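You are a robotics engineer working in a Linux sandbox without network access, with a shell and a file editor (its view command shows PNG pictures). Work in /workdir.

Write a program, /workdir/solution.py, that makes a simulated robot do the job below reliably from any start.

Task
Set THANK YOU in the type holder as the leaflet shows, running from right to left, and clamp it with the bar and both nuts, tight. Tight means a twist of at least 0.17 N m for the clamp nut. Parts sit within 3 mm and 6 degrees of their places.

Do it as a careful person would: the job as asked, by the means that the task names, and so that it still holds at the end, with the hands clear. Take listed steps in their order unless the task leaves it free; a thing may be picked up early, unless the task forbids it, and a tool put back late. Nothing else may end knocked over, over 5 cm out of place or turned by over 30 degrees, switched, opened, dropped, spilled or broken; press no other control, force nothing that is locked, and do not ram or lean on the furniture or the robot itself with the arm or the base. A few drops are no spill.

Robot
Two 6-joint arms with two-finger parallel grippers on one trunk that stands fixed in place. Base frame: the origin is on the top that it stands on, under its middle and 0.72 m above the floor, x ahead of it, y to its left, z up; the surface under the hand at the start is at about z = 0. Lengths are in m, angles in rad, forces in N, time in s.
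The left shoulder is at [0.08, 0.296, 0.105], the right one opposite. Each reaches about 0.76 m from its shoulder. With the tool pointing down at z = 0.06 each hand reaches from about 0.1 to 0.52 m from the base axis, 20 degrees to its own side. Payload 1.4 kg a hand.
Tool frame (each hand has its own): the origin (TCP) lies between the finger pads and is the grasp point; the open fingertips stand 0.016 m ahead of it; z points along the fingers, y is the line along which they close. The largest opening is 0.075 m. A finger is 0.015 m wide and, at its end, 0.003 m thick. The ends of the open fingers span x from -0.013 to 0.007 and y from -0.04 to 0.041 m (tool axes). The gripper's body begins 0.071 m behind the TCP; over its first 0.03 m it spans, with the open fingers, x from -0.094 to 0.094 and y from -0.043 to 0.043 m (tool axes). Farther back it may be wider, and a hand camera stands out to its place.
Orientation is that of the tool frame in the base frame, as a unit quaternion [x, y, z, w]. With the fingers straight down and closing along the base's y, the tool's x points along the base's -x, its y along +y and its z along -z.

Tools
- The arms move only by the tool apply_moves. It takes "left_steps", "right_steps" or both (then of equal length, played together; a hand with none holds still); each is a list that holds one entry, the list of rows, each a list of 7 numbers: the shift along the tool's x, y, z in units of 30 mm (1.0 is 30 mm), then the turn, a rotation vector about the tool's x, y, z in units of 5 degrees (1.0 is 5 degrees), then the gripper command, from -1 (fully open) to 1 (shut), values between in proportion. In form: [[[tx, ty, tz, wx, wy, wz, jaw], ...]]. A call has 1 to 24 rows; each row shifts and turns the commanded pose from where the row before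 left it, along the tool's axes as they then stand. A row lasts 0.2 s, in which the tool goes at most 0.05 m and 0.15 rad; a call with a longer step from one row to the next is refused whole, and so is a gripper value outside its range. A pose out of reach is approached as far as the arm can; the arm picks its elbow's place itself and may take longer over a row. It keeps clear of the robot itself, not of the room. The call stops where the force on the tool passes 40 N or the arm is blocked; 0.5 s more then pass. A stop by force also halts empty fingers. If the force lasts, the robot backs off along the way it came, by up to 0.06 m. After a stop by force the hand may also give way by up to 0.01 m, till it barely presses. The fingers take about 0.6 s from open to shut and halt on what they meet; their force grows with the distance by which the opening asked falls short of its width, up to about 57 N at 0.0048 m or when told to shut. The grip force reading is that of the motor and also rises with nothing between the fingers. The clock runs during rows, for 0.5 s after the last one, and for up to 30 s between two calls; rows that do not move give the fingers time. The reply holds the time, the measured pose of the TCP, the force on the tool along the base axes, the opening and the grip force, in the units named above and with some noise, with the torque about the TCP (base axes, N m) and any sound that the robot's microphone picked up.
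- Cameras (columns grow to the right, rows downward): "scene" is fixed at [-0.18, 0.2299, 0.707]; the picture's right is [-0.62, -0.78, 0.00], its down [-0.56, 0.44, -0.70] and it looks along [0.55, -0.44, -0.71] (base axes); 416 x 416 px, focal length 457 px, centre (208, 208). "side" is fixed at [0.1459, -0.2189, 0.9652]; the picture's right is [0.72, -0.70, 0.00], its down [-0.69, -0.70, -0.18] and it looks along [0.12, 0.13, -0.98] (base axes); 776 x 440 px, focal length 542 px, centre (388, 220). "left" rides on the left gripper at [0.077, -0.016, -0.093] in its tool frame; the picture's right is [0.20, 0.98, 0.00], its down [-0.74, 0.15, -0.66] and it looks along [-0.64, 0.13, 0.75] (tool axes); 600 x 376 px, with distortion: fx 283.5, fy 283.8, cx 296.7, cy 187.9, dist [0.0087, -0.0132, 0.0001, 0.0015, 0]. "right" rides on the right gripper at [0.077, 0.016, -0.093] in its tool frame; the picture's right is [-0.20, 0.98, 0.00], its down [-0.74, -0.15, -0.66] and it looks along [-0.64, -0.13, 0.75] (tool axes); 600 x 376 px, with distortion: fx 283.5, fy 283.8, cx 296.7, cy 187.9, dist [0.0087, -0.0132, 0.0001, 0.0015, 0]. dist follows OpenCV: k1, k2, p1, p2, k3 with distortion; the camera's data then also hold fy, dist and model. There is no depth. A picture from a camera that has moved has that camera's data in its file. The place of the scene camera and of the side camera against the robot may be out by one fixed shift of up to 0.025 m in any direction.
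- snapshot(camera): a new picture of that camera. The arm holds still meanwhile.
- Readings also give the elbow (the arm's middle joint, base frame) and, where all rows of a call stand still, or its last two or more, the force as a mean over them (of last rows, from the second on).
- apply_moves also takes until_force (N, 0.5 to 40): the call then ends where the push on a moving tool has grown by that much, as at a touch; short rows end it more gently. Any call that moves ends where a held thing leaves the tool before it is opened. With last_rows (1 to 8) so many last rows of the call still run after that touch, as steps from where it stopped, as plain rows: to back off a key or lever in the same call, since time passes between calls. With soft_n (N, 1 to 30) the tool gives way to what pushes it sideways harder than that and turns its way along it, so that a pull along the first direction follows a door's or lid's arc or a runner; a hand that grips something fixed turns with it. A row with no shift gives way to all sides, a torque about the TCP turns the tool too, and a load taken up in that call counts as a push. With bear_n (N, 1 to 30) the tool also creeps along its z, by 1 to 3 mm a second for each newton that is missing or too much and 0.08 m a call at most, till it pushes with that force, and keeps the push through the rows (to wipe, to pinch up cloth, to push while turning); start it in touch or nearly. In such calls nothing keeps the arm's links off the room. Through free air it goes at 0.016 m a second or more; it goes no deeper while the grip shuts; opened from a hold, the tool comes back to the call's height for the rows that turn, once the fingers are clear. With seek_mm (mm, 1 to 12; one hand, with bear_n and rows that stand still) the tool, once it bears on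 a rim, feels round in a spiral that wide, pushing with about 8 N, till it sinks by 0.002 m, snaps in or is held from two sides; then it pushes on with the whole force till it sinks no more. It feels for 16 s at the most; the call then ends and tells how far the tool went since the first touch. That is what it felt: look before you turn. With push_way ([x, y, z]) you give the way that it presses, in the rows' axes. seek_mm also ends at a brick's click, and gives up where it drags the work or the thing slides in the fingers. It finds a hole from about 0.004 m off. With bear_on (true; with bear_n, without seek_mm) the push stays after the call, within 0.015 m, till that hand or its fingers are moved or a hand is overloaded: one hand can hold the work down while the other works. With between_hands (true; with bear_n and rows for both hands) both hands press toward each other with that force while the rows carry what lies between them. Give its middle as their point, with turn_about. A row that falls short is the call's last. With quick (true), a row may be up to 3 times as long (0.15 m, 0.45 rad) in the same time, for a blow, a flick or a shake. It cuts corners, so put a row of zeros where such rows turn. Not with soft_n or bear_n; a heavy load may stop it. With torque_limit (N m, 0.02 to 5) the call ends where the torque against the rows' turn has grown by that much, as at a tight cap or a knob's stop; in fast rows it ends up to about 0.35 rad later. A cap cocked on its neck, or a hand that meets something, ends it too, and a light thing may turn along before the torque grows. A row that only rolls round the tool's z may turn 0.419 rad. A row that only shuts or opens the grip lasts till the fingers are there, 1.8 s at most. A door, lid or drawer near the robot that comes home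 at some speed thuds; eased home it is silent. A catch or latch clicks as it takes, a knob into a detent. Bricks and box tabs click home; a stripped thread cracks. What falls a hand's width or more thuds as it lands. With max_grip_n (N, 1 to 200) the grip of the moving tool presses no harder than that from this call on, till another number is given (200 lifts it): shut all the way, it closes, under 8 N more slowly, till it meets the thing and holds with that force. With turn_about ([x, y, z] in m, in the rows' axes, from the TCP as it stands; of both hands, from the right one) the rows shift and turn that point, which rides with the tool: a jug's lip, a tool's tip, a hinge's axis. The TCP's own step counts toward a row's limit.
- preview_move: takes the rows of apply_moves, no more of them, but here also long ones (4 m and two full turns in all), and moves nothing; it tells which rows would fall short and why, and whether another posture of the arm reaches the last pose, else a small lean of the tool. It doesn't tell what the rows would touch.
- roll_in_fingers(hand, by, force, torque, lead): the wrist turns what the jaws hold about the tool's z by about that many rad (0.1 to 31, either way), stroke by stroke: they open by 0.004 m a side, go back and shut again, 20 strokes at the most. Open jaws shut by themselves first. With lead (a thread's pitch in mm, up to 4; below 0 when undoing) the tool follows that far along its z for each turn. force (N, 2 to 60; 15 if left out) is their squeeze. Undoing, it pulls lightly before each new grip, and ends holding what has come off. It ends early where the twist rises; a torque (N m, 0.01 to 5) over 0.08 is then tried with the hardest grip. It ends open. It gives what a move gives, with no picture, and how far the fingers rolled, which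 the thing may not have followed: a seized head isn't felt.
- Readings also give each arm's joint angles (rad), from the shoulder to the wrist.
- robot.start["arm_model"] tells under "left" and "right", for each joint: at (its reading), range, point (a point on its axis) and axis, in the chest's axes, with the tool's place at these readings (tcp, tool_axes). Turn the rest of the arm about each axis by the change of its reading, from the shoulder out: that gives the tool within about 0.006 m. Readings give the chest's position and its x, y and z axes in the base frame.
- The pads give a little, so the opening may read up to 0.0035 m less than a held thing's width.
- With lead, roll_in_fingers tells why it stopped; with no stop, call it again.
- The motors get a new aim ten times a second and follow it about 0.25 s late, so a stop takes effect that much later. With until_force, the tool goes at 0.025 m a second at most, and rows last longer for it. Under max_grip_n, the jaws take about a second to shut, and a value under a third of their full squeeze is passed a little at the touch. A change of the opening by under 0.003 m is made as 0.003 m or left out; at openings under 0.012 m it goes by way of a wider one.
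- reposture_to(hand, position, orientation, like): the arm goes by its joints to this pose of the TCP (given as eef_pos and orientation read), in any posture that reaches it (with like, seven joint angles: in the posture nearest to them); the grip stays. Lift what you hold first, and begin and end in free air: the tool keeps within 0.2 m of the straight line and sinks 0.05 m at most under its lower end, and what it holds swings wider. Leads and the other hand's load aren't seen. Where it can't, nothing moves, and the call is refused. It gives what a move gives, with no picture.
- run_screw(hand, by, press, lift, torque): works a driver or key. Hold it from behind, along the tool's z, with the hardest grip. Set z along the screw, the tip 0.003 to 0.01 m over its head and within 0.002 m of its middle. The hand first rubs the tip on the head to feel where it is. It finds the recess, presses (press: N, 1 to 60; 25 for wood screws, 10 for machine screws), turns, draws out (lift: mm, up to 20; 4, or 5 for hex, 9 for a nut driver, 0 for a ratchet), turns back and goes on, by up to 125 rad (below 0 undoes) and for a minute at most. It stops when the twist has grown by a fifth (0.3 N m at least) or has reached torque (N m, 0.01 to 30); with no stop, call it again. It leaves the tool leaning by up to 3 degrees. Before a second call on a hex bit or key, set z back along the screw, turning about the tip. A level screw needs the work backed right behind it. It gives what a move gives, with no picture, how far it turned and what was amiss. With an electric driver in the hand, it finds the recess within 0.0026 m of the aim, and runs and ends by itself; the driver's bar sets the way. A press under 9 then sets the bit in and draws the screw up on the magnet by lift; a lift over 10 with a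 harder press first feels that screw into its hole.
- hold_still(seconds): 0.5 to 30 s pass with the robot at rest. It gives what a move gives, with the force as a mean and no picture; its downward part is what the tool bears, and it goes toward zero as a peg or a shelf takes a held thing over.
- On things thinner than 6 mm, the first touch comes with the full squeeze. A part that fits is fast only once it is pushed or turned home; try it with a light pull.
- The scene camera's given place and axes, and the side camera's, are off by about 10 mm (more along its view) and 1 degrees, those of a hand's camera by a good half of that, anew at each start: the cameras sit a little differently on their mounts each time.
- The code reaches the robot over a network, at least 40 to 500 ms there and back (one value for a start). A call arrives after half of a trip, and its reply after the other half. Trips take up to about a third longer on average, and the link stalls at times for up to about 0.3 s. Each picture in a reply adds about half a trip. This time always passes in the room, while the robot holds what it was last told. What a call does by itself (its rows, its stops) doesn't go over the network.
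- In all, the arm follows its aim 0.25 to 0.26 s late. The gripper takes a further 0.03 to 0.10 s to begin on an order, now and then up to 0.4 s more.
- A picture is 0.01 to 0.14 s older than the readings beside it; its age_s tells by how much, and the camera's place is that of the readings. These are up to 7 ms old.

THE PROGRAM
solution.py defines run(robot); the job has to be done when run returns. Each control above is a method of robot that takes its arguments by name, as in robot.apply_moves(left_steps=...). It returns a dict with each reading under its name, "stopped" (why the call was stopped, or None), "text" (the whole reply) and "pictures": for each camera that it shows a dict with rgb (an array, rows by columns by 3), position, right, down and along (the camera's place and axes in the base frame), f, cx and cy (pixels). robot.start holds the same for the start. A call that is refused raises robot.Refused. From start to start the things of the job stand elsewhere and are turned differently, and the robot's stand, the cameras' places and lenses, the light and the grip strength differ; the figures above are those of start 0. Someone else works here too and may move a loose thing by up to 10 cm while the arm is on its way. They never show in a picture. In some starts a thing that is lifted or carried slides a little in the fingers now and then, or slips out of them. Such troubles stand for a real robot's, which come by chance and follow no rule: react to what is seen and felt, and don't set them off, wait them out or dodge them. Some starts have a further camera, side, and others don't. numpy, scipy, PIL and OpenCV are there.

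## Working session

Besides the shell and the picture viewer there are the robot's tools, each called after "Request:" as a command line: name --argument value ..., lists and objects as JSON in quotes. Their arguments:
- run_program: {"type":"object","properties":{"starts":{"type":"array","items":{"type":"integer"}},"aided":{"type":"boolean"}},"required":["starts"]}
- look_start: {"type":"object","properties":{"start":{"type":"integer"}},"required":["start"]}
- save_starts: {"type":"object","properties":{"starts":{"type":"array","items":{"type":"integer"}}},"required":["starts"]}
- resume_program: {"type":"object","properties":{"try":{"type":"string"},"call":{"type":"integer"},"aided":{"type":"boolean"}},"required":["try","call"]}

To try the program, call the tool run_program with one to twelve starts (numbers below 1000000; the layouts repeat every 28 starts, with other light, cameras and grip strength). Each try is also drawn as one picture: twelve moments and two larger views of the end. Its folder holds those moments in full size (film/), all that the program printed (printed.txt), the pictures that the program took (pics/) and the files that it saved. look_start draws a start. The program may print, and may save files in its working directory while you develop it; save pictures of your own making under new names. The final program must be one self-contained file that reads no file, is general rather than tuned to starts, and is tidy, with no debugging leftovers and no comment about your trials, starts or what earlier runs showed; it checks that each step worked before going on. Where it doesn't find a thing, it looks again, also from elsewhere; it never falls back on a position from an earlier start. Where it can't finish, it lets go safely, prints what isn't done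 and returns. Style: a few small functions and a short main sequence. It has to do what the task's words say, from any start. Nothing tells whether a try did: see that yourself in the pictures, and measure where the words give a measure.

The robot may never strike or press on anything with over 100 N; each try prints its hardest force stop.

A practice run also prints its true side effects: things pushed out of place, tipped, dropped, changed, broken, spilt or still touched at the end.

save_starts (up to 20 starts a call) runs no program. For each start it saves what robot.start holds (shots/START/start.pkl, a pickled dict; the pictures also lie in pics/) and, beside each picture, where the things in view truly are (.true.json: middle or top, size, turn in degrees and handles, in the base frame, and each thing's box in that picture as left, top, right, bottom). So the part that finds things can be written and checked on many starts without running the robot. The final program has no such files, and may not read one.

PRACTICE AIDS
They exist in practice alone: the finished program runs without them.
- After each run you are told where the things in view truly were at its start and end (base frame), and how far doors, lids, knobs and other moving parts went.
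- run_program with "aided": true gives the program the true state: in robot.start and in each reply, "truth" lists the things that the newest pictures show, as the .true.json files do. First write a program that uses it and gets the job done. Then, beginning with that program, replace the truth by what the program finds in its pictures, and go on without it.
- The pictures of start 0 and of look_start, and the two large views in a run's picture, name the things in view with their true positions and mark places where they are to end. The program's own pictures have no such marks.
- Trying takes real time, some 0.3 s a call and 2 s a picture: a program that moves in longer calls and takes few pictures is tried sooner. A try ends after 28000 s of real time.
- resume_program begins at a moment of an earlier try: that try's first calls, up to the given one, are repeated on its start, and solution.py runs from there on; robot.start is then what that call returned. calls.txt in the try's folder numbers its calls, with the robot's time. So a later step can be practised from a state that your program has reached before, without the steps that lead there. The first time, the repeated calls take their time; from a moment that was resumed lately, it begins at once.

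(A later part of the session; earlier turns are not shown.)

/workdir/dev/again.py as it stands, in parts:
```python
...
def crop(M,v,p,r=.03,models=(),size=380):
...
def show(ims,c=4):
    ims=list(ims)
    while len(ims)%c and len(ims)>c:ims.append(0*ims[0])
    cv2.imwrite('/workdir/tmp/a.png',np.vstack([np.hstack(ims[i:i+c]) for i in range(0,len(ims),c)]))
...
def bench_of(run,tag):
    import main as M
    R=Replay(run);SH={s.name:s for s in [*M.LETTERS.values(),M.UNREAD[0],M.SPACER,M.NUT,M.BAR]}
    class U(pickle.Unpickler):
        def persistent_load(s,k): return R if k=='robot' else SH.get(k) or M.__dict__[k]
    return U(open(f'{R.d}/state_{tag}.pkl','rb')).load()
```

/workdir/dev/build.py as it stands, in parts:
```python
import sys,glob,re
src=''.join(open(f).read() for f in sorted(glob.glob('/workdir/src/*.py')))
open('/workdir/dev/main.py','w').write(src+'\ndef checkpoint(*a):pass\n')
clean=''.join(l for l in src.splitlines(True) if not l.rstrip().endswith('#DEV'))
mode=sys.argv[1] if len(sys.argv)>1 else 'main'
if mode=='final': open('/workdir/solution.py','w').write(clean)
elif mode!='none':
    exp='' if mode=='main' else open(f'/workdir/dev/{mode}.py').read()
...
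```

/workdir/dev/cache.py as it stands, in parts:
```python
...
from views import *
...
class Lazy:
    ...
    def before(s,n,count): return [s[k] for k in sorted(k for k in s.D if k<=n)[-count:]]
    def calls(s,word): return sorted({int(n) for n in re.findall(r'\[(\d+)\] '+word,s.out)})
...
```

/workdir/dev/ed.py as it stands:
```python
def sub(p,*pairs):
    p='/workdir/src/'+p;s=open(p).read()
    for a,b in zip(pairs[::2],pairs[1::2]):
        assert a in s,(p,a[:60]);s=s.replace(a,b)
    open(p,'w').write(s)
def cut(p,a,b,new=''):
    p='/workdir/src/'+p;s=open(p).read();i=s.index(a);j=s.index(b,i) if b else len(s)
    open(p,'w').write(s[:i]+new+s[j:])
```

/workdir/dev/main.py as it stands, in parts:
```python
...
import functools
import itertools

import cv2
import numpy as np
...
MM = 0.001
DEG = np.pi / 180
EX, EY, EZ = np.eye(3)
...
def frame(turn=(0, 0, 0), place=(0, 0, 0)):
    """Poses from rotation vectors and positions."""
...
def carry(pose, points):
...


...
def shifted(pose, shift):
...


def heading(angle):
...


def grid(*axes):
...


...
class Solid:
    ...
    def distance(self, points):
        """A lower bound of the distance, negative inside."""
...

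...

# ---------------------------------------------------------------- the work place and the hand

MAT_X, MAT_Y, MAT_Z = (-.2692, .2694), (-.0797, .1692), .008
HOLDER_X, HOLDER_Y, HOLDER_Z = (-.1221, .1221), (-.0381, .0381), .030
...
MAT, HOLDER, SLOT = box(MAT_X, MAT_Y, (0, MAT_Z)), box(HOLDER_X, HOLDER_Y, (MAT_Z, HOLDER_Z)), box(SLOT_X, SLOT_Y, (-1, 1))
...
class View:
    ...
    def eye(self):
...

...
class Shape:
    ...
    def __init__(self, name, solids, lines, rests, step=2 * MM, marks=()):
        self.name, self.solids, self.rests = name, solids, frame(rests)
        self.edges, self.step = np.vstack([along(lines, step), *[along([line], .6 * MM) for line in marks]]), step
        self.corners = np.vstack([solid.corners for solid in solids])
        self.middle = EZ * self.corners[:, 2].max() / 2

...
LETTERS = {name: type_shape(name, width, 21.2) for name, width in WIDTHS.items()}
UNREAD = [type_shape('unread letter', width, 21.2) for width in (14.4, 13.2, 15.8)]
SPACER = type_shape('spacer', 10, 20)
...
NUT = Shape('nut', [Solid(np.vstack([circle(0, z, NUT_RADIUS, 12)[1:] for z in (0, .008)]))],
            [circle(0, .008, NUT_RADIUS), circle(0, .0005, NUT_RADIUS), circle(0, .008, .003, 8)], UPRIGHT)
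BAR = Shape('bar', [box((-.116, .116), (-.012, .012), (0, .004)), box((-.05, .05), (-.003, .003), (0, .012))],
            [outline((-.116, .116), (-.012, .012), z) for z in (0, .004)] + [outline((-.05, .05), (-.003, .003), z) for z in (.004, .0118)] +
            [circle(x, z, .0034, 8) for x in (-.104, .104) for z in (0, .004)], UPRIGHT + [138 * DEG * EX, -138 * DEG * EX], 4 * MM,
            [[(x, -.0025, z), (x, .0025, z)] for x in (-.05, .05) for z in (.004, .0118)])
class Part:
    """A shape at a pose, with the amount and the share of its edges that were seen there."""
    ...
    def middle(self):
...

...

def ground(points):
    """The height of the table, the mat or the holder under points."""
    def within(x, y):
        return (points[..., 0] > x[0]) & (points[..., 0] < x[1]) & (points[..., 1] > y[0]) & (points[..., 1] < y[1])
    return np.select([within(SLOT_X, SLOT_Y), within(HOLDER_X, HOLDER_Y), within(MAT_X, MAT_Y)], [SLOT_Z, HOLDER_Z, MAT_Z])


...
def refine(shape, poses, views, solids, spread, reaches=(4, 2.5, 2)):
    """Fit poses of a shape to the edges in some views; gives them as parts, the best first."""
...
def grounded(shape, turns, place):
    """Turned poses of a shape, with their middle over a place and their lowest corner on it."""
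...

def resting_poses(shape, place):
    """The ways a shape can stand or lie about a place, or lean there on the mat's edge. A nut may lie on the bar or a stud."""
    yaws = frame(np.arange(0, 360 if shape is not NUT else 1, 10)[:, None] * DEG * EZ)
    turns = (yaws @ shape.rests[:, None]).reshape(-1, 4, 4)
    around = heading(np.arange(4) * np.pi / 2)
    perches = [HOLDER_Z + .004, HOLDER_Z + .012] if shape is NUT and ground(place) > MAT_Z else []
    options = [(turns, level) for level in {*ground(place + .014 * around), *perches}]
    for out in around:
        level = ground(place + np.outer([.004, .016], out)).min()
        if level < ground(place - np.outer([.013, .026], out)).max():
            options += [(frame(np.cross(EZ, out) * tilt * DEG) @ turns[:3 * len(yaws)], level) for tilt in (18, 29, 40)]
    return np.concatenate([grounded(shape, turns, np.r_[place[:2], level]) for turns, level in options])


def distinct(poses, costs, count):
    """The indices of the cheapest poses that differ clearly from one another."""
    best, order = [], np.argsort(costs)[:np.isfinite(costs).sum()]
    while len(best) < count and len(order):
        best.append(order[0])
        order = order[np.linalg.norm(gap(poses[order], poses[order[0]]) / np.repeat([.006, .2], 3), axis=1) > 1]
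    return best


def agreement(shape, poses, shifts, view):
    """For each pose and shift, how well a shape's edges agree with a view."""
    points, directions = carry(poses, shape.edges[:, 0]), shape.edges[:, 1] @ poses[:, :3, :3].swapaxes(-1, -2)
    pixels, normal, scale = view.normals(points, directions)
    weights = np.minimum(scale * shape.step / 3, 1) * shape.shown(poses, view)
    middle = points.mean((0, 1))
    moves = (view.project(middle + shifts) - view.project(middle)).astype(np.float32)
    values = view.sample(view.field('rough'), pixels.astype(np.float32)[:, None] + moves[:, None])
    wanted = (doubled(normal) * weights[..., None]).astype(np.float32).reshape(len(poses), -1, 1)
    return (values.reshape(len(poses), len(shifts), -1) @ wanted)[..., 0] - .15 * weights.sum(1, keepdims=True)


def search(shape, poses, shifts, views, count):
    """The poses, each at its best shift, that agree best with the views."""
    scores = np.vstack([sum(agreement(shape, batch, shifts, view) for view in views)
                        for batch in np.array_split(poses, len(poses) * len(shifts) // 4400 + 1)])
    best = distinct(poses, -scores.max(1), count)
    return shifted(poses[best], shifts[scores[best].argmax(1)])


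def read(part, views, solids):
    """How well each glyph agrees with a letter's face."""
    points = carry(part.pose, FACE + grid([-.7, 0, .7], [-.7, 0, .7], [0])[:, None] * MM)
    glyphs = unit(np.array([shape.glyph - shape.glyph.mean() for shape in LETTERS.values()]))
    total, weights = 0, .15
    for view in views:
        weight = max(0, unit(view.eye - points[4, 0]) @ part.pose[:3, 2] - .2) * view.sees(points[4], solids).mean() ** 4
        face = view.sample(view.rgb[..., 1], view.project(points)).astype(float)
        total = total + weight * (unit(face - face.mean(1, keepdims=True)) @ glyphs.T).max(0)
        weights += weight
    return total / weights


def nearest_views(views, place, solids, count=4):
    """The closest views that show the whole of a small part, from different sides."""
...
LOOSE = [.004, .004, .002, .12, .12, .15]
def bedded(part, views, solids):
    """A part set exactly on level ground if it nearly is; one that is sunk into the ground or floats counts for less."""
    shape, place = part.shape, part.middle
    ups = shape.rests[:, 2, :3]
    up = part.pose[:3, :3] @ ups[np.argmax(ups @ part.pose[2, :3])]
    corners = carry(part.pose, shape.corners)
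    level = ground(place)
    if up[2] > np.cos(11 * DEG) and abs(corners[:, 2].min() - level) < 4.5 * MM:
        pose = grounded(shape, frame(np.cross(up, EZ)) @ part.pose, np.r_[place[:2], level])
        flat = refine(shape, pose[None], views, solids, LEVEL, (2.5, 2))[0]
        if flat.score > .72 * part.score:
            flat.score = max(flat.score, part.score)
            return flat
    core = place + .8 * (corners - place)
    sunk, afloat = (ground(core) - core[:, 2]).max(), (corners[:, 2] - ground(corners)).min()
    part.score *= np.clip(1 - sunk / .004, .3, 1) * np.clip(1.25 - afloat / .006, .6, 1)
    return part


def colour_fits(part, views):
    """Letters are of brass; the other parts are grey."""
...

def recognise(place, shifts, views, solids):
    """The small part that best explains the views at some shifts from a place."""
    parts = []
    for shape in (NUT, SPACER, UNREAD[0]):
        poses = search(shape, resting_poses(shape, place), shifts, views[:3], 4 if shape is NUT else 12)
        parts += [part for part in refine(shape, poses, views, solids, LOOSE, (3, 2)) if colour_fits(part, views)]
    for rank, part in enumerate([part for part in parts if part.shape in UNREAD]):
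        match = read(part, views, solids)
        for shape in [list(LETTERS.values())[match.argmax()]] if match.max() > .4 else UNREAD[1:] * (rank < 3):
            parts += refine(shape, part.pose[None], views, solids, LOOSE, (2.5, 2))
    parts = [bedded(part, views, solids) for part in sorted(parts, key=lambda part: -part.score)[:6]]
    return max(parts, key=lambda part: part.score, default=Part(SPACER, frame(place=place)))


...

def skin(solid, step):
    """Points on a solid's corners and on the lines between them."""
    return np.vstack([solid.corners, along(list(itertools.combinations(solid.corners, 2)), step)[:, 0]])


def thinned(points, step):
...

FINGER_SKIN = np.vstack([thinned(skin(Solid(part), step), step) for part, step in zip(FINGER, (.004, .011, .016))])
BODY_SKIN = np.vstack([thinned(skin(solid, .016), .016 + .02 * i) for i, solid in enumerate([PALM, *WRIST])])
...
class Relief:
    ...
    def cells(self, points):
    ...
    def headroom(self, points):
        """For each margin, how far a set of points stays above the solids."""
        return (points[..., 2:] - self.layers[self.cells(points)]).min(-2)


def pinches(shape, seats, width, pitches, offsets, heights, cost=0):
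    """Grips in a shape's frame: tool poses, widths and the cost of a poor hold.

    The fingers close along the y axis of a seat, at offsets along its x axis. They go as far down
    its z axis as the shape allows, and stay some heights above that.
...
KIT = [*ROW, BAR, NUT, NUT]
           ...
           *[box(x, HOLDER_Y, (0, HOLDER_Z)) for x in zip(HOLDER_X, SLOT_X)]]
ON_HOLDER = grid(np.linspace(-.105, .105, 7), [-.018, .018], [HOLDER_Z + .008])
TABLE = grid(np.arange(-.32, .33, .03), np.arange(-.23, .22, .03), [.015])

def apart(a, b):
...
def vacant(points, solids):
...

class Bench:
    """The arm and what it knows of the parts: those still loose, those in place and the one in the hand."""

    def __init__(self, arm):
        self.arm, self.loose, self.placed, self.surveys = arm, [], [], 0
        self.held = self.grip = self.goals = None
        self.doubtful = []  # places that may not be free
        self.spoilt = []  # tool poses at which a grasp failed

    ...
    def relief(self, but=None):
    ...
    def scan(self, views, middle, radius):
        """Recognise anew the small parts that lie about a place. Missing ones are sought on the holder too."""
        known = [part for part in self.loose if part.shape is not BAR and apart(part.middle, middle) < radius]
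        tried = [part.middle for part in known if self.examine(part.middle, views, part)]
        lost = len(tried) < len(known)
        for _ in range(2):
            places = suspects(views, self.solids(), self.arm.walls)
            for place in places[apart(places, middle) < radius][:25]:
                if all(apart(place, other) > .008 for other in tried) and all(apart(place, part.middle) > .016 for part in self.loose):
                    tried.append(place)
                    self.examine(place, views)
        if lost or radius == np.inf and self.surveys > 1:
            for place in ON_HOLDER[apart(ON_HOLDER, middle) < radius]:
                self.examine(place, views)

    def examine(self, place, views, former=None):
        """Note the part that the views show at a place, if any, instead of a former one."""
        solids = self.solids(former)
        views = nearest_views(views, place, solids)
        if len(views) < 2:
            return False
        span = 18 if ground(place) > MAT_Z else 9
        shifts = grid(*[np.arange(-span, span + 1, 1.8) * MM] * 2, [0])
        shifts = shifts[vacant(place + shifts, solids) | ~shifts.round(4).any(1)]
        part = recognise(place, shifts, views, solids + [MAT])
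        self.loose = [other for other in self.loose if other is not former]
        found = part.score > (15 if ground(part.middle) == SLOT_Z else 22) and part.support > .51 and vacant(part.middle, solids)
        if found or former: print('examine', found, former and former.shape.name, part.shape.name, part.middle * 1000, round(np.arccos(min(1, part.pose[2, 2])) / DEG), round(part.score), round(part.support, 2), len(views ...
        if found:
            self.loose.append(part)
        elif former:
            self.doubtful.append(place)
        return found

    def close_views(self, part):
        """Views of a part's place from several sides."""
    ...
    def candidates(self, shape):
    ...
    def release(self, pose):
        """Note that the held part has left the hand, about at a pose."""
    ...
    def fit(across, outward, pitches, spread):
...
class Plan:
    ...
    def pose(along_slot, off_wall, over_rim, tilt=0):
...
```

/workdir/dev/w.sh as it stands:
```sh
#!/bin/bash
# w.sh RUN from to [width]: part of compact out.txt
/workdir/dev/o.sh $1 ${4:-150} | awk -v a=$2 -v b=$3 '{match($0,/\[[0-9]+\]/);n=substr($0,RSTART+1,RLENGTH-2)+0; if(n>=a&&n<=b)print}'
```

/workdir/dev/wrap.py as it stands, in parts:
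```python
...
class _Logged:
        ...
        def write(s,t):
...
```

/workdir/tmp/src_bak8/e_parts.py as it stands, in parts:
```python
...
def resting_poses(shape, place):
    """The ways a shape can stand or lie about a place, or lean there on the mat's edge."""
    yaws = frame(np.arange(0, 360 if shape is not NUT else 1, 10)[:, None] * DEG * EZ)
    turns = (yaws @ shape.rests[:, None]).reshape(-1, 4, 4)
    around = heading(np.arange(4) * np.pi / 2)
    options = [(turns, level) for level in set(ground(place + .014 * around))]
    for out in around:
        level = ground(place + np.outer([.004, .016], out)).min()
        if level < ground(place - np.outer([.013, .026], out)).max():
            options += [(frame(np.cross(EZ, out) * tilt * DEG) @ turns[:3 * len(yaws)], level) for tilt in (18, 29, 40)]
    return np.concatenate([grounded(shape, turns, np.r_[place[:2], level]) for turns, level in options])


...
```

```bash
cd /workdir/dev; python3 - <<'E'
from ed import *
sub('a_geometry.py',"import itertools\n","import itertools\nfrom collections import Counter\n")
sub('e_parts.py',""" or lean there on the mat's edge. A nut may lie on the bar or a stud.\"\"\"""",""" or lean there on the edge of the mat or the holder.\"\"\"""",
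"""    perches = [HOLDER_Z + .004, HOLDER_Z + .012] if shape is NUT and ground(place) > MAT_Z else []
    options = [(turns, level) for level in {*ground(place + .014 * around), *perches}]
""","""    options = [(turns, level) for level in set(ground(place + .014 * around))]
""",
"def distinct(poses",'''def tumbled_poses(shape, place):
    """Poses about a place in which a shape is turned every way."""
    if shape is NUT:
        tilts = np.outer(range(0, 91, 10), EX) * DEG
    else:
        tilts = heading(2.4 * np.arange(120)) * np.arccos(np.linspace(1, -1, 120))[:, None]
    return grounded(shape, (frame(np.outer(range(0, 360, 18), EZ) * DEG) @ frame(tilts)[:, None]).reshape(-1, 4, 4), place)


def distinct(poses''',
"pixels.astype(np.float32)[:, None] + moves[:, None])","pixels.astype(np.float32)[:, None] + moves[..., None, :])")
cut('e_parts.py',"def search(","def read(",'''def search(shape, poses, shifts, views, count, relief=None):
    """The poses, each at its best shift, that agree best with the views. Given a relief, they are lowered onto it."""
    found, scores = [], []
    for batch in np.array_split(poses, len(poses) * len(shifts) // 4400 + 1):
        moves = shifts - relief.falls(shape, batch, shifts) * EZ if relief else shifts
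        agreements = sum(agreement(shape, batch, moves, view) for view in views)
        found += list(shifted(batch, np.broadcast_to(moves, (*agreements.shape, 3))[range(len(batch)), agreements.argmax(1)]))
        scores += list(agreements.max(1))
    return np.array(found)[distinct(poses, -np.array(scores), count)]


''')
sub('e_parts.py',"""    sunk, afloat = (ground(core) - core[:, 2]).max(), (corners[:, 2] - ground(corners)).min()
""","""    sunk = (ground(core) - core[:, 2]).max()
    afloat = min(*(corners[:, 2] - ground(corners)), *[solid.distance(carry(part.pose, shape.skin)).min() for solid in solids])
""",
"""        self.middle = EZ * self.corners""","""        self.skin = thinned(np.vstack([skin(solid, .005) for solid in solids]), .005)
        self.middle = EZ * self.corners""",
"def recognise(place, shifts, views, solids):",'''def kind(shape):
    """The shape that stands for a part before it is read."""
    return shape if shape in (NUT, SPACER, BAR) else UNREAD[0]


def recognise(guesses, views, solids):''',
"""that best explains the views at some shifts from a place.""","""that best explains the views, from guesses of the poses of some kinds.""",
"""    for shape in (NUT, SPACER, UNREAD[0]):
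        poses = search(shape, resting_poses(shape, place), shifts, views[:3], 4 if shape is NUT else 12)
""","""    for shape, poses in guesses:
""","default=Part(SPACER, frame(place=place)))","default=Part(SPACER, np.eye(4)))")
s=open('../src/f_grips.py').read();a=s.index('def skin(');b=s.index('FINGER_SKIN =');body=s[a:b]
open('../src/f_grips.py','w').write(s[:a].rstrip('\n')+'\n'+s[b:])
sub('a_geometry.py',"# ---------------------------------------------------------------- the work place and the hand",body+"# ---------------------------------------------------------------- the work place and the hand")
sub('f_grips.py',"""        return (points[..., 2:] - self.layers[self.cells(points)]).min(-2)
""",'''        return (points[..., 2:] - self.layers[self.cells(points)]).min(-2)

    def falls(self, shape, poses, shifts):
        """For each pose and shift, how far a shape would fall; it is slimmed so as to pass what it only grazes."""
        points, middles = carry(poses, shape.skin), carry(poses, shape.middle[None])
        return self.headroom((middles + (points - middles) * [.8, .8, 1])[:, None] + shifts[:, None])[..., :1]
''')
cut('g_bench.py',"    def examine(","        if found or former:",'''    def best_fit(self, place, views, formers):
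        """What the views show at a place: a part at rest, or else a missing one that has tumbled against something."""
        solids, span = self.solids(), 18 if ground(place) > MAT_Z else 9
        shifts = grid(*[np.arange(-span, span + 1, 1.8) * MM] * 2, [0])
        free = shifts[vacant(place + shifts, solids) | ~shifts.round(4).any(1)]
        guesses = [(shape, search(shape, resting_poses(shape, place), free, views[:3], 12)) for shape in missing(self.placed)]
        part = recognise(guesses + [(kind(former.shape), former.pose[None]) for former in formers], views, solids + [MAT])
        if part.support > .62 and part.score > 22 or min(solid.distance(place) for solid in solids) > .03:
            return part
        guesses = [(shape, search(shape, tumbled_poses(shape, place), shifts, views[:3], 12, self.relief()))
                   for shape in missing(self.placed + self.loose)]
        return max(part, recognise(guesses, views, solids + [MAT]), key=lambda fit: fit.score)

    def examine(self, place, views, *formers):
        """Note the part that the views show at a place, if any, instead of a former one."""
        views = nearest_views(views, place, self.solids(*formers))
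        if len(views) < 2:
            return False
        self.loose = [other for other in self.loose if other not in formers]
        part = self.best_fit(place, views, formers)
        found = part.score > (15 if ground(part.middle) > MAT_Z else 22) and part.support > .51 and vacant(part.middle, self.solids())
        former = formers[0] if formers else None  #DEV
''')
sub('g_bench.py',"        elif former:\n","        elif formers:\n",
"class Bench:",'''def missing(parts):
    """The kinds of small parts of which the kit has more than these."""
    return [shape for shape in Counter(map(kind, KIT)) - Counter(kind(part.shape) for part in parts) if shape is not BAR]


class Bench:''')
E
python3 build.py none; sed -n '/def best_fit/,/def close_views/p' ../src/g_bench.py
cat > k4.py <<'E'
from again import *
from cache import Lazy
import main as M,time
from main import *
np.set_printoptions(suppress=True,linewidth=200,precision=2)
C=[('042_start174',13,1400,(82,16,39)),('042_start184',13,1450,(-41,49,20)),('042_start186',10,930,(-70,83,22)),('042_start190',10,1100,(-81,134,20)),('042_start190',13,2100,(-42,2,48)),('042_start197',13,1250,(-81,-13,42))]
print([len(s.skin) for s in (NUT,SPACER,UNREAD[0],BAR)])
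for run,tag,n0,p in [C[int(i)] for i in sys.argv[1:]]:
    L=Lazy(run);p=np.array(p)*1e-3
    for n in [n for n in L.calls('bars')+[k for k in L.D if all(j in L.D for j in range(k,k-40,-3)) and k+3 not in L.D] if n>n0][:2]:
        b=bench_of(run,tag);print(run,n,p*1000,[q.shape.name for q in b.loose])
        b.loose=[q for q in b.loose if q.shape is BAR or (tag==10 and q.shape is NUT)];b.surveys=2
        t=time.time();b.scan(L.before(n,22),np.zeros(3),np.inf);print(round(time.time()-t),'s')
E
(OMP_NUM_THREADS=1 timeout 550 python3 k4.py 0 1 2 > ../tmp/k0.txt 2>&1 &  OMP_NUM_THREADS=1 timeout 550 python3 k4.py 3 4 5 > ../tmp/k1.txt 2>&1; wait); cat ../tmp/k0.txt ../tmp/k1.txt
```

```text
1934 lines
    def best_fit(self, place, views, formers):
        """What the views show at a place: a part at rest, or else a missing one that has tumbled against something."""
        solids, span = self.solids(), 18 if ground(place) > MAT_Z else 9
        shifts = grid(*[np.arange(-span, span + 1, 1.8) * MM] * 2, [0])
        free = shifts[vacant(place + shifts, solids) | ~shifts.round(4).any(1)]
        guesses = [(shape, search(shape, resting_poses(shape, place), free, views[:3], 12)) for shape in missing(self.placed)]
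        part = recognise(guesses + [(kind(former.shape), former.pose[None]) for former in formers], views, solids + [MAT])
        if part.support > .62 and part.score > 22 or min(solid.distance(place) for solid in solids) > .03:
            return part
        guesses = [(shape, search(shape, tumbled_poses(shape, place), shifts, views[:3], 12, self.relief()))
                   for shape in missing(self.placed + self.loose)]
        return max(part, recognise(guesses, views, solids + [MAT]), key=lambda fit: fit.score)

    def examine(self, place, views, *formers):
        """Note the part that the views show at a place, if any, instead of a former one."""
        views = nearest_views(views, place, self.solids(*formers))
        if len(views) < 2:
            return False
        self.loose = [other for other in self.loose if other not in formers]
        part = self.best_fit(place, views, formers)
        found = part.score > (15 if ground(part.middle) > MAT_Z else 22) and part.support > .51 and vacant(part.middle, self.solids())
        former = formers[0] if formers else None  #DEV
        if found or former: print('examine', found, former and former.shape.name, part.shape.name, part.middle * 1000, round(np.arccos(min(1, part.pose[2, 2])) / DEG), round(part.score), round(part.support, 2), len(views))  #DEV
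        if found:
            self.loose.append(part)
        elif formers:
            self.doubtful.append(place)
        return found

    def close_views(self, part):
[71, 63, 63, 377]
042_start174 1432 [82. 16. 39.] []
Traceback (most recent call last):
  File "/workdir/dev/k4.py", line 13, in <module>
    t=time.time();b.scan(L.before(n,22),np.zeros(3),np.inf);print(round(time.time()-t),'s')
                  ~~~~~~^^^^^^^^^^^^^^^^^^^^^^^^^^^^^^^^^^^
  File "/workdir/dev/main.py", line 1428, in scan
    self.examine(place, views)
    ~~~~~~~~~~~~^^^^^^^^^^^^^^
  File "/workdir/dev/main.py", line 1452, in examine
    part = self.best_fit(place, views, formers)
  File "/workdir/dev/main.py", line 1442, in best_fit
    guesses = [(shape, search(shape, tumbled_poses(shape, place), shifts, views[:3], 12, self.relief()))
                       ~~~~~~^^^^^^^^^^^^^^^^^^^^^^^^^^^^^^^^^^^^^^^^^^^^^^^^^^^^^^^^^^^^^^^^^^^^^^^^^^
  File "/workdir/dev/main.py", line 1025, in search
    agreements = sum(agreement(shape, batch, moves, view) for view in views)
  File "/workdir/dev/main.py", line 1025, in <genexpr>
    agreements = sum(agreement(shape, batch, moves, view) for view in views)
                     ~~~~~~~~~^^^^^^^^^^^^^^^^^^^^^^^^^^^
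  File "/workdir/dev/main.py", line 1017, in agreement
    return (values.reshape(len(poses), len(shifts), -1) @ wanted)[..., 0] - .15 * weights.sum(1, keepdims=True)
            ~~~~~~~~~~~~~~^^^^^^^^^^^^^^^^^^^^^^^^^^^^^
ValueError: cannot reshape array of size 592416 into shape (34,34,newaxis)
[71, 63, 63, 377]
042_start190 1146 [-81. 134.  20.] ['bar', 'nut', 'nut']
examine True nut nut [-181.75  136.74   12.12] 0 82 0.81 4
examine True nut nut [212.82 184.37   3.83] 0 74 0.8 4
Traceback (most recent call last):
  File "/workdir/dev/k4.py", line 13, in <module>
    t=time.time();b.scan(L.before(n,22),np.zeros(3),np.inf);print(round(time.time()-t),'s')
                  ~~~~~~^^^^^^^^^^^^^^^^^^^^^^^^^^^^^^^^^^^
  File "/workdir/dev/main.py", line 1428, in scan
    self.examine(place, views)
    ~~~~~~~~~~~~^^^^^^^^^^^^^^
  File "/workdir/dev/main.py", line 1452, in examine
    part = self.best_fit(place, views, formers)
  File "/workdir/dev/main.py", line 1442, in best_fit
    guesses = [(shape, search(shape, tumbled_poses(shape, place), shifts, views[:3], 12, self.relief()))
                       ~~~~~~^^^^^^^^^^^^^^^^^^^^^^^^^^^^^^^^^^^^^^^^^^^^^^^^^^^^^^^^^^^^^^^^^^^^^^^^^^
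  File "/workdir/dev/main.py", line 1025, in search
    agreements = sum(agreement(shape, batch, moves, view) for view in views)
  File "/workdir/dev/main.py", line 1025, in <genexpr>
    agreements = sum(agreement(shape, batch, moves, view) for view in views)
                     ~~~~~~~~~^^^^^^^^^^^^^^^^^^^^^^^^^^^
  File "/workdir/dev/main.py", line 1017, in agreement
    return (values.reshape(len(poses), len(shifts), -1) @ wanted)[..., 0] - .15 * weights.sum(1, keepdims=True)
            ~~~~~~~~~~~~~~^^^^^^^^^^^^^^^^^^^^^^^^^^^^^
ValueError: cannot reshape array of size 993168 into shape (36,36,newaxis)
```

```bash
cd /workdir/dev; python3 - <<'E'
from ed import *
sub('e_parts.py',"values.reshape(len(poses), len(shifts), -1)","values.reshape(*values.shape[:2], -1)")
E
python3 build.py none;(OMP_NUM_THREADS=1 timeout 550 python3 k4.py 0 1 2 > ../tmp/k0.txt 2>&1 &  OMP_NUM_THREADS=1 timeout 550 python3 k4.py 4 5 3 > ../tmp/k1.txt 2>&1; wait); cat ../tmp/k0.txt ../tmp/k1.txt
```

```text
1934 lines
[71, 63, 63, 377]
042_start174 1432 [82. 16. 39.] []
32 s
042_start174 1478 [82. 16. 39.] []
33 s
042_start184 1538 [-41.  49.  20.] ['nut', 'bar']
examine True None nut [87.54 -8.92 53.6 ] 31 25 0.62 3
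29 s
042_start184 1625 [-41.  49.  20.] ['nut', 'bar']
examine True None nut [-41.4   49.49  20.22] 92 25 0.56 4
15 s
042_start186 977 [-70.  83.  22.] ['bar', 'nut', 'nut']
examine True nut nut [112.87 187.01   3.81] 0 89 0.77 4
examine True nut nut [-208.05  183.67    4.11] 0 74 0.8 4
examine True None spacer [-69.83  82.8   22.2 ] 32 104 0.76 4
65 s
042_start186 1055 [-70.  83.  22.] ['bar', 'nut', 'nut']
examine True nut nut [112.87 187.01   3.97] 0 67 0.79 3
examine True nut nut [-208.07  183.78    3.92] 0 79 0.75 4
examine True None spacer [-70.06  82.59  21.81] 31 77 0.68 4
69 s
[71, 63, 63, 377]
042_start190 2219 [-42.   2.  48.] []
examine True None spacer [-80.58 132.6   19.71] 60 70 0.71 3
examine True None nut [-41.53   1.54  47.38] 2 47 0.7 4
58 s
042_start190 2346 [-42.   2.  48.] []
examine True None spacer [-80.59 132.66  19.46] 57 82 0.72 4
examine True None nut [-41.28   1.34  47.41] 2 45 0.66 4
60 s
042_start197 1313 [-81. -13.  42.] ['nut']
examine True None nut [-80.33 -12.77  41.67] 19 88 0.77 4
17 s
042_start197 1452 [-81. -13.  42.] ['nut']
examine True None nut [-80.3  -12.7   41.81] 19 69 0.69 4
15 s
042_start190 1146 [-81. 134.  20.] ['bar', 'nut', 'nut']
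examine True nut nut [-181.75  136.74   12.12] 0 82 0.81 4
examine True nut nut [212.82 184.37   3.83] 0 74 0.8 4
examine True None spacer [-78.53 137.77  21.02] 65 71 0.66 4
66 s
042_start190 1226 [-81. 134.  20.] ['bar', 'nut', 'nut']
examine True nut nut [-181.67  137.05   11.62] 0 55 0.82 3
examine True nut nut [212.97 184.14   3.92] 0 78 0.73 4
examine True None spacer [-78.29 137.68  20.42] 65 63 0.68 4
64 s
```

```bash
cd /workdir/dev; cat > k5.py <<'E'
from again import *
from cache import Lazy
import main as M,time
from main import *
np.set_printoptions(suppress=True,linewidth=200,precision=2)
run='042_start174';L=Lazy(run);b=bench_of(run,13);print(L.calls('bars'),sorted(k for k in L.D if k>1384)[:60])
ims=[]
for n in (1450,1520):
  for place in np.array([[.07,.018,.038],[.105,.018,.038]])[:1]:
    vs=nearest_views(L.before(n,22),place,b.solids());shifts=grid(*[np.arange(-18,19,1.8)*MM]*2,[0])
    P=search(NUT,tumbled_poses(NUT,place),shifts,vs[:3],12,b.relief())
    ps=refine(NUT,P,vs,b.solids()+[MAT],LOOSE,(3,2))
    for p in ps[:4]:
        q=bedded(copy.copy(p),vs,b.solids()+[MAT]);print(n,p.middle*1000,p.pose[:3,2],round(p.score),round(p.support,2),colour_fits(p,vs),round(q.score))
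    ims+=[crop(M,v,np.array([.082,.016,.039]),.03,[ps[0]],300) for v in vs]
show(ims)
E
OMP_NUM_THREADS=1 timeout 550 python3 k5.py; dev=1; ./w.sh 042_start174 1260 1400 | grep -v miss
```

```text
[67, 432, 536, 810] [1387, 1390, 1393, 1396, 1399, 1402, 1405, 1408, 1411, 1414, 1417, 1420, 1423, 1426, 1429, 1432, 1436, 1439, 1442, 1445, 1448, 1451, 1454, 1457, 1460, 1463, 1466, 1469, 1472, 1475, 1478, 1482, 1485, 1489, 1492, 1495, 1498, 1501, 1504, 1507, 1510, 1513, 1516, 1519, 1522, 1525, 1528, 1531, 1534, 1537, 1540, 1543, 1546, 1549, 1552, 1555, 1558, 1561, 1564, 1567]
1450 [84.22 16.45 38.51] [0.22 0.06 0.97] 9 0.39 True 9
1450 [84.26 16.19 38.  ] [0.16 0.01 0.99] 8 0.39 True 8
1450 [84.26 16.05 37.58] [0.13 0.   0.99] 7 0.38 True 6
1450 [84.18 16.31 38.46] [0.2  0.05 0.98] 6 0.38 True 6
1520 [83.03 15.05 39.09] [0.39 0.27 0.88] 34 0.55 True 34
1520 [83.29 15.15 39.02] [0.34 0.25 0.91] 24 0.49 True 24
1520 [83.36 15.17 39.14] [0.32 0.27 0.91] 23 0.48 True 23
1520 [83.74 15.14 38.96] [0.28 0.28 0.92] 16 0.44 True 16
[1260] DROP nut [83.78 10.   73.77]
[1263] clamp: DROPPED
[1276] examine False nut nut [82.1  17.67 34.16] 5 3 0.37 3
[1344] examine True nut nut [163.04 167.8   12.02] 0 88 0.83 4
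[1355] examine True nut nut [163.18 167.98  11.98] 0 68 0.76 3
[1355] plan nut 0 2.1 way 0 2 2.1 tool z [-0.    0.01 -1.  ] [ 1.   -1.73 19.  ]
[1359] sight nut [-0.4   0.1  -0.05 -0.12  0.07  0.  ] 24 0.77 0.58
[1362] sight nut [ 0.58 -0.26 -0.03 -0.01 -0.04 -0.  ] 24 0.77 0.55
[1371] grasp 0 24.4 22.4
[1372] hold nut [-1.05  0.15 -0.   -0.02 -0.05 -0.  ] 16 16 0.7 0.0224 
[1377] hold nut [-0.07  0.11  0.01  0.11  0.04  0.  ] 16 16 0.71 0.0224 
[1380] hold nut [ 0.01 -0.08 -0.   -0.04 -0.08 -0.  ] 18 17 0.75 0.0224 
[1380] peck [ 0.47  0.2  -2.29 -0.09  0.09 -0.12]
[1380] off line [-0.32  0.33 -0.3 ]
[1382] nut [104.41 -21.93  39.72] 0.73
[1384] CHECKPOINT 13 call 1384 t 3387.2
```

View /workdir/tmp/a.png

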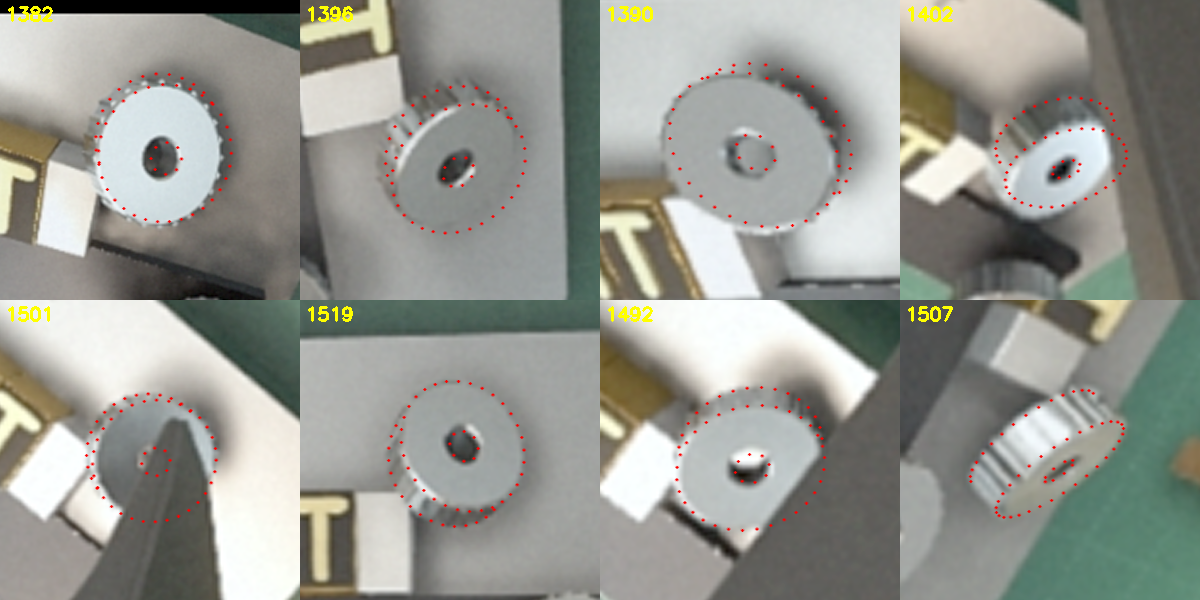

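```bash
cd /workdir/dev; cat > k6.py <<'E'
from again import *
from cache import Lazy
import main as M,time
from main import *
np.set_printoptions(suppress=True,linewidth=200,precision=1)
C=[('042_start174',13,1390,(82,16,39)),('042_start184',13,1450,(-41,49,20)),('042_start186',10,930,(-70,83,22)),('042_start190',10,1100,(-79,137,20)),('042_start190',13,2100,(-42,2,48)),('042_start197',13,1250,(-81,-13,42))]
rng=np.random.default_rng(0)
for run,tag,n0,p in [C[int(i)] for i in sys.argv[1:]]:
    L=Lazy(run);p=np.array(p)*1e-3;b=bench_of(run,tag);b.loose=[q for q in b.loose if q.shape is BAR];shape=NUT if tag==13 else SPACER;sol=b.solids()+[MAT];R=b.relief()
    for n in range(n0+68,n0+440,68):
        place=np.r_[p[:2]+rng.uniform(-.005,.005,2),.038 if p[2]>.03 else .018]
        vs=nearest_views(L.before(n,22),place,b.solids());shifts=grid(*[np.arange(-9,10,1.8)*MM]*2,[0])
        if len(vs)<2:continue
        P=search(shape,tumbled_poses(shape,place),shifts,vs[:3],12,R);out=[]
        for pre in (None,(LOOSE,(4,3)),(np.multiply(LOOSE,2),(6,4)),(np.multiply(LOOSE,2),(6,4,4,3))):
            Q=P if pre is None else np.array([q.pose for q in refine(shape,P,vs,sol,*pre)])
            q=recognise([(shape,Q)],vs,sol);out.append(f'{np.linalg.norm(q.middle-p)*1000:4.1f} {np.degrees(np.arccos(q.pose[2,2])):4.0f} {q.score:4.0f} {q.support:.2f}')
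        print(run[-3:],n,len(vs),' | '.join(out),flush=True)
E
(OMP_NUM_THREADS=1 timeout 550 python3 k6.py 0 1 2 > ../tmp/k0.txt 2>&1 &  OMP_NUM_THREADS=1 timeout 550 python3 k6.py 4 5 3 > ../tmp/k1.txt 2>&1; wait); cat ../tmp/k0.txt ../tmp/k1.txt
```

```text
174 1458 3  1.4   30   21 0.56 |  1.6   29   24 0.59 |  1.6   29   24 0.59 |  1.5   30   24 0.59
174 1526 4  1.4   29   59 0.63 |  1.4   28   62 0.64 |  1.4   29   62 0.64 |  1.4   29   63 0.65
174 1594 4  1.2   28   51 0.61 |  1.2   28   51 0.61 |  1.1   28   51 0.61 |  1.2   29   51 0.61
174 1662 4  1.2   28   56 0.63 |  1.1   28   57 0.63 |  1.2   28   57 0.63 |  1.2   28   57 0.63
174 1730 4  1.4   30   24 0.59 |  1.4   30   25 0.59 |  1.4   30   24 0.59 |  1.4   30   25 0.59
174 1798 4  1.2   28   49 0.63 |  1.2   28   49 0.64 |  1.2   28   49 0.64 |  1.2   28   49 0.64
184 1518 4  1.5   92   23 0.52 |  1.5   92   21 0.51 |  1.5   92   21 0.51 |  1.5   92   21 0.51
184 1586 4  0.8   90   30 0.57 |  0.7   90   29 0.57 |  0.6   91   30 0.57 |  0.3   93   27 0.55
184 1654 4  0.9   88   24 0.54 |  0.5   94   25 0.54 |  0.4   94   25 0.54 |  0.9   88   21 0.52
184 1722 4  0.7   90   23 0.52 |  0.7   91   24 0.53 |  0.7   91   24 0.53 |  0.7   91   24 0.53
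184 1790 4  1.1   82   24 0.57 |  1.0   82   23 0.57 |  1.1   82   24 0.57 |  1.0   82   23 0.57
184 1858 4  0.8   87   23 0.51 |  1.0   89   25 0.55 |  1.0   89   26 0.56 |  1.0   89   25 0.55
186 998 4  0.4   32  120 0.79 |  0.4   32  122 0.80 |  0.4   32  122 0.80 |  0.4   32  122 0.80
186 1066 4  0.3   32  104 0.76 |  0.3   33  104 0.76 |  0.3   33  104 0.76 |  0.3   33  104 0.76
186 1134 4  0.5   32  101 0.74 |  0.5   32  100 0.73 |  0.5   32  100 0.73 |  0.5   32  100 0.73
186 1202 4  0.4   31  104 0.76 |  0.4   31  104 0.77 |  0.4   31  104 0.77 |  0.4   31  104 0.77
186 1270 4  0.3   32  126 0.81 |  0.4   32  123 0.80 |  0.4   32  123 0.80 |  0.4   32  123 0.80
186 1338 4  0.7  149   71 0.66 |  0.3   32  121 0.80 |  0.3   32  120 0.80 |  0.3   32  121 0.80
190 2168 4  1.3    1   55 0.64 |  1.2    0   54 0.63 |  1.2    0   55 0.63 |  1.2    0   55 0.63
190 2236 3  1.2    1   46 0.69 |  1.2    1   47 0.70 |  1.2    1   47 0.70 |  1.2    1   47 0.70
190 2304 4  0.9    0   72 0.69 |  1.0    0   71 0.68 |  0.9    1   71 0.67 |  1.0    1   71 0.68
190 2372 4  1.1    1   66 0.66 |  1.2    1   68 0.67 |  1.2    1   68 0.67 |  1.2    1   69 0.67
190 2440 4  1.0    2   75 0.70 |  1.0    1   76 0.70 |  1.0    1   76 0.70 |  1.0    1   76 0.70
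190 2508 4  1.1    1   66 0.65 |  1.0    1   64 0.64 |  1.0    1   64 0.64 |  1.0    1   64 0.64
197 1318 4  0.8   19   83 0.73 |  0.8   19   83 0.74 |  0.8   19   83 0.74 |  0.8   19   83 0.74
197 1386 4  0.7   19   87 0.78 |  0.7   18   88 0.78 |  0.7   19   87 0.78 |  0.7   19   87 0.78
197 1454 4  0.9   19   75 0.73 |  0.9   19   75 0.73 |  0.9   19   75 0.73 |  0.9   19   75 0.73
197 1522 4  0.9   18   62 0.67 |  0.8   18   62 0.67 |  0.8   18   62 0.67 |  0.8   18   62 0.67
197 1590 4  0.8   18   65 0.67 |  0.8   18   65 0.67 |  0.8   18   64 0.67 |  0.8   18   65 0.68
197 1658 4  0.7   18   79 0.76 |  0.7   18   79 0.76 |  0.7   18   79 0.76 |  0.7   18   79 0.76
190 1168 4  1.2   64   88 0.69 |  1.2   64   88 0.69 |  1.2   64   87 0.69 |  1.2   64   88 0.69
190 1236 4  1.3   63   71 0.73 |  1.3   63   72 0.73 |  1.3   63   72 0.73 |  1.3   63   72 0.73
190 1304 4  1.4   65   64 0.67 |  1.4   65   64 0.67 |  1.4   65   64 0.67 |  1.4   65   64 0.67
190 1372 4  1.3   64  110 0.76 |  1.3   64  110 0.76 |  1.3   64  110 0.76 |  1.3   64  110 0.76
190 1440 4  1.3   65   92 0.71 |  1.3   65   92 0.71 |  1.3   65   92 0.71 |  1.3   65   92 0.71
190 1508 4  1.1   65   83 0.70 |  1.1   64   83 0.70 |  1.1   65   83 0.70 |  1.1   65   83 0.70
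```

```bash
cd /workdir/dev; python3 - <<'E'
from ed import *
cut('g_bench.py',"    def best_fit(","    def examine(",'''    def best_fit(self, place, views, formers):
        """What the views show at a place: a part at rest, or else a missing one that has tumbled against something."""
        solids, lost = self.solids(), missing(self.placed + self.loose)
        shifts = NEARBY[vacant(place + NEARBY, solids) | ~NEARBY.round(4).any(1)]
        guesses = [(shape, search(shape, resting_poses(shape, place), shifts, views[:3], 12))
                   for shape in (lost if ground(place) > MAT_Z else missing(self.placed))]
        part = recognise(guesses + [(kind(former.shape), former.pose[None]) for former in formers], views, solids + [MAT])
        if part.support > .62 and part.score > 22 or min(solid.distance(place) for solid in solids) > .03:
            return part
        guesses = [(shape, search(shape, tumbled_poses(shape, place), NEARBY, views[:3], 12, self.relief())) for shape in lost]
        return max(part, recognise(guesses, views, solids + [MAT]), key=lambda fit: fit.score)

''')
sub('g_bench.py',"ON_HOLDER = grid(np.linspace(-.105, .105, 7), [-.018, .018], [HOLDER_Z + .008])\n","ON_HOLDER = grid(np.linspace(-.114, .114, 13), np.linspace(-.0285, .0285, 4), [HOLDER_Z + .008])\nNEARBY = grid(*[np.linspace(-9, 9, 11) * MM] * 2, [0])\n",
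"""        if lost or radius == np.inf and self.surveys > 1:
            for place in ON_HOLDER[apart(ON_HOLDER, middle) < radius]:
                self.examine(place, views)
""","""        if missing(self.placed + self.loose) and (lost or radius == np.inf and self.surveys > 1):
            fits = [self.best_fit(place, views) for place in ON_HOLDER[apart(ON_HOLDER, middle) < radius]]
            print('sweep', [(fit.middle * 1000, round(fit.score), round(fit.support, 2)) for fit in sorted(fits, key=lambda fit: -fit.score)[:3]])  #DEV
            for fit in sorted(fits, key=lambda fit: -fit.score)[:3]:
                if missing(self.placed + self.loose):
                    self.note(fit)
""",
"def best_fit(self, place, views, formers):","def best_fit(self, place, views, *formers):",
"""        solids, lost = self.solids(), missing(self.placed + self.loose)
""","""        solids, lost = self.solids(), missing(self.placed + self.loose)
        views = nearest_views(views, place, solids)
        if len(views) < 2:
            return NOTHING
""")
cut('g_bench.py',"    def examine(","    def close_views(",'''    def note(self, fit):
        """Count a fit among the loose parts if it is convincing."""
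        found = fit.score > (15 if ground(fit.middle) > MAT_Z else 22) and fit.support > .51 and vacant(fit.middle, self.solids())
        if fit.score > 12: print('examine', found, fit.shape.name, fit.middle * 1000, round(np.arccos(min(1, fit.pose[2, 2])) / DEG), round(fit.score), round(fit.support, 2))  #DEV
        self.loose += [fit] * bool(found)
        return found

    def renew(self, part, views):
        """Replace a loose part by what the views show at its place; tells whether they show anything there."""
        if len(nearest_views(views, part.middle, self.solids(part))) < 2:
            return False
        self.loose.remove(part)
        found = self.note(self.best_fit(part.middle, views, part))
        if not found: print('gone', part.shape.name, part.middle * 1000)  #DEV
        self.doubtful += [part.middle] * (not found)
        return found

''')
sub('g_bench.py',"if self.examine(part.middle, views, part)]","if self.renew(part, views)]","                    self.examine(place, views)\n","                    self.note(self.best_fit(place, views))\n")
sub('e_parts.py',"default=Part(SPACER, np.eye(4)))","default=NOTHING)","def ground(points):","NOTHING = Part(SPACER, np.eye(4), -np.inf)\n\n\ndef ground(points):")
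s=open('../src/g_bench.py').read().replace("(fit.middle * 1000, round(fit.score), round","(fit.middle * 1000, np.round(fit.score), round");open('../src/g_bench.py','w').write(s)
E
python3 build.py none
cat > k7.py <<'E'
from again import *
from cache import Lazy
import main as M,time
from main import *
np.set_printoptions(suppress=True,linewidth=200,precision=0,legacy='1.25')
for run in sys.argv[1:]:
    L=Lazy(run);cps=[(int(t),int(c)) for t,c in re.findall(r'CHECKPOINT (\d+) call (\d+)',L.out)]
    for m in re.finditer(r'\[(\d+)\] DROP (\w+) \[(.*)\]',L.out):
        n=int(m[1]);at=np.array(m[3].split(),float)*1e-3
        if m[2]=='bar':continue
        tag=[t for t,c in cps if c<=n][-1];b=bench_of(run,tag);shape=(KIT)[tag]
        part=(b.candidates(shape) or [Part(shape,np.eye(4))])[0]
        if part in b.loose:b.loose.remove(part)
        b.held=part;b.release(frame(place=np.r_[at[:2],ground(at)]))
        k=int(re.search(r'\[(\d+)\] examine',L.out[m.end():])[1])
        pl=re.search(r'\[(\d+)\] plan',L.out[m.end():]);truth=pl and re.findall(r'\[%s\] examine True (.*)'%pl[1],L.out)
        print('##',run,n,m[2],at*1000,'then',truth,flush=True)
        t=time.time();b.scan(L.before(k,3),part.middle,.06);print(round(time.time()-t),'s',flush=True)
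E
(OMP_NUM_THREADS=1 timeout 1700 python3 k7.py 042_start174 042_start184 042_start186 > ../tmp/k0.txt 2>&1 &  OMP_NUM_THREADS=1 timeout 1700 python3 k7.py 042_start190 042_start197 > ../tmp/k1.txt 2>&1; wait); cat ../tmp/k0.txt ../tmp/k1.txt | sed 's/array//g;s/unread letter/u/g;s/  */ /g' | grep -v ^gone
```

```text
1943 lines
Still running in the background as job /tmp/bash_jobs.1000/f63ee8b56e36 (pid 11039).
```

```bash
cd /workdir; cat tmp/k0.txt tmp/k1.txt | sed 's/array//g;s/unread letter/u/g;s/\. / /g;s/\.\]/]/g;s/  */ /g;s/042_start//;s/examine //' | grep -v '^gone\|^sweep' | tr '\n' ';' | sed 's/##/\n/g' | cut -c1-260
```

```text
 174 224 A [25 -1 74] then ['A A [25.38 -2.84 31.2 ] 0 91 0.73 3'];True A [25 -3 31] 0 94 0.73;8 s;
 174 348 K [-52 14 76] then ['U U [-107.06 64.8 18.84] 0 136 0.74 3', 'u u [-92.61 25.89 41.7 ] 180 66 0.66 3'];False u [-96 39 40] 118 13 0.45;True u [-93 26 41] 180 50 0.75;132 s;
 174 727 Y [48 4 81] then ['Y Y [51.71 84.05 14.27] 90 66 0.61 3'];False u [46 -5 57] 145 15 0.42;True u [10 -6 59] 32 26 0.55;122 s;
 174 940 O [-45 -7 52] then ['O O [-42.56 -3.13 34.87] 50 105 0.71 3'];True O [-43 -3 35] 50 104 0.7;6 s;
 174 1260 nut [84 10 74] then ['nut nut [163.18 167.98 11.98] 0 68 0.76 3'];True nut [83 15 39] 28 44 0.63;2 s;
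 184 354 K [-31 7 77] then ['None K [-45.25 -5.03 31.58] 51 80 0.6 3'];False spacer [-27 44 21] 177 14 0.46;True K [-45 -5 32] 51 81 0.6;131 s;
 184 506 Y [-31 -5 74] then ['u u [-28 74.55 14.67] 90 63 0.63 3'];False u [ 3 -2 50] 85 22 0.46;False u [18 -3 51] 84 18 0.45;False u [-0 3 54] 176 15 0.43;126 s;
 184 702 O [-67 -8 76] then ['None O [-55.78 23.09 41.18] 89 85 0.63 3'];True O [-56 23 41] 89 84 0.63;97 s;
 184 807 U [-73 10 79] then ['u u [-104.94 75.88 15.33] 90 53 0.61 3'];False O [-34 -2 53] 83 17 0.43;110 s;
 184 1381 nut [41 6 76] then ['nut nut [41 6.27 46.88] 1 16 0.58 2'];True nut [41 6 47] 3 33 0.64;2 s;
 184 1452 nut [-45 63 81] then None;True nut [-41 50 20] 92 22 0.56;3 s;
 186 273 T [60 5 77] then ['T T [55.03 24.8 41.09] 0 118 0.71 3'];True T [55 25 41] 0 117 0.7;137 s;
 186 517 spacer [-70 37 85] then ['spacer spacer [-109.68 -189.75 10.1 ] 0 86 0.77 3'];True spacer [-70 83 22] 32 91 0.81;16 s;
 186 794 U [-61 -3 68] then ['U u [-64.36 -6.3 34.01] 111 30 0.71 3'];True u [-64 -6 34] 111 28 0.69;5 s;
 186 1538 nut [55 47 71] then ['nut nut [54.87 56.9 11.96] 0 54 0.72 3'];True nut [55 57 12] 0 53 0.72;False spacer [29 44 19] 108 13 0.44;4 s;
 186 1641 nut [-57 47 82] then ['None nut [-56.98 60.95 11.74] 0 56 0.74 3', 'None spacer [-69.89 85.59 21.13] 114 26 0.58 3'];False spacer [-46 44 19] 110 14 0.46;True spacer [-70 85 21] 122 30 0.66;True nut [-57 61 12] 0 57 0.73;6 s;
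 190 354 K [-65 16 80] then ['K u [-105.4 74.81 14.98] 90 65 0.61 3'];113 s;
 190 553 spacer [-58 33 89] then ['spacer spacer [258.82 20.68 18.06] 0 83 0.73 3'];False spacer [-16 24 45] 67 13 0.45;False spacer [-12 -0 52] 146 12 0.46;71 s;
 190 877 O [-104 -17 72] then ['O u [-109.03 76.9 19.25] 89 66 0.65 3'];181 s;
 190 1747 nut [86 8 78] then ['nut nut [212.98 184.34 3.75] 0 64 0.73 3'];True nut [86 10 39] 24 59 0.72;17 s;
 190 2082 nut [-41 3 73] then None;True nut [-42 2 46] 1 33 0.64;12 s;
 197 337 K [-83 23 80] then ['None u [-65.01 67.47 14.92] 89 81 0.74 3'];True u [-65 67 15] 89 81 0.74;14 s;
 197 527 spacer [42 13 82] then ['spacer spacer [69.02 78.27 12.81] 90 88 0.85 3'];True spacer [25 40 42] 98 24 0.51;19 s;
 197 760 O [-45 -5 48] then ['O O [-54.53 -3.35 34.84] 54 112 0.72 3'];True O [-55 -3 35] 54 113 0.72;6 s;
 197 865 U [-119 35 69] then ['None u [-140.38 47.64 19.1 ] 89 60 0.68 3'];True u [-140 48 19] 89 60 0.68;False spacer [-69 43 20] 179 13 0.49;12 s;
 197 1168 nut [104 58 75] then ['nut nut [104.98 58.03 11.91] 0 53 0.67 3'];True nut [105 58 12] 0 54 0.67;2 s;
 197 1239 nut [-105 -23 58] then None;True nut [-97 -31 46] 92 30 0.63;2 s;
```

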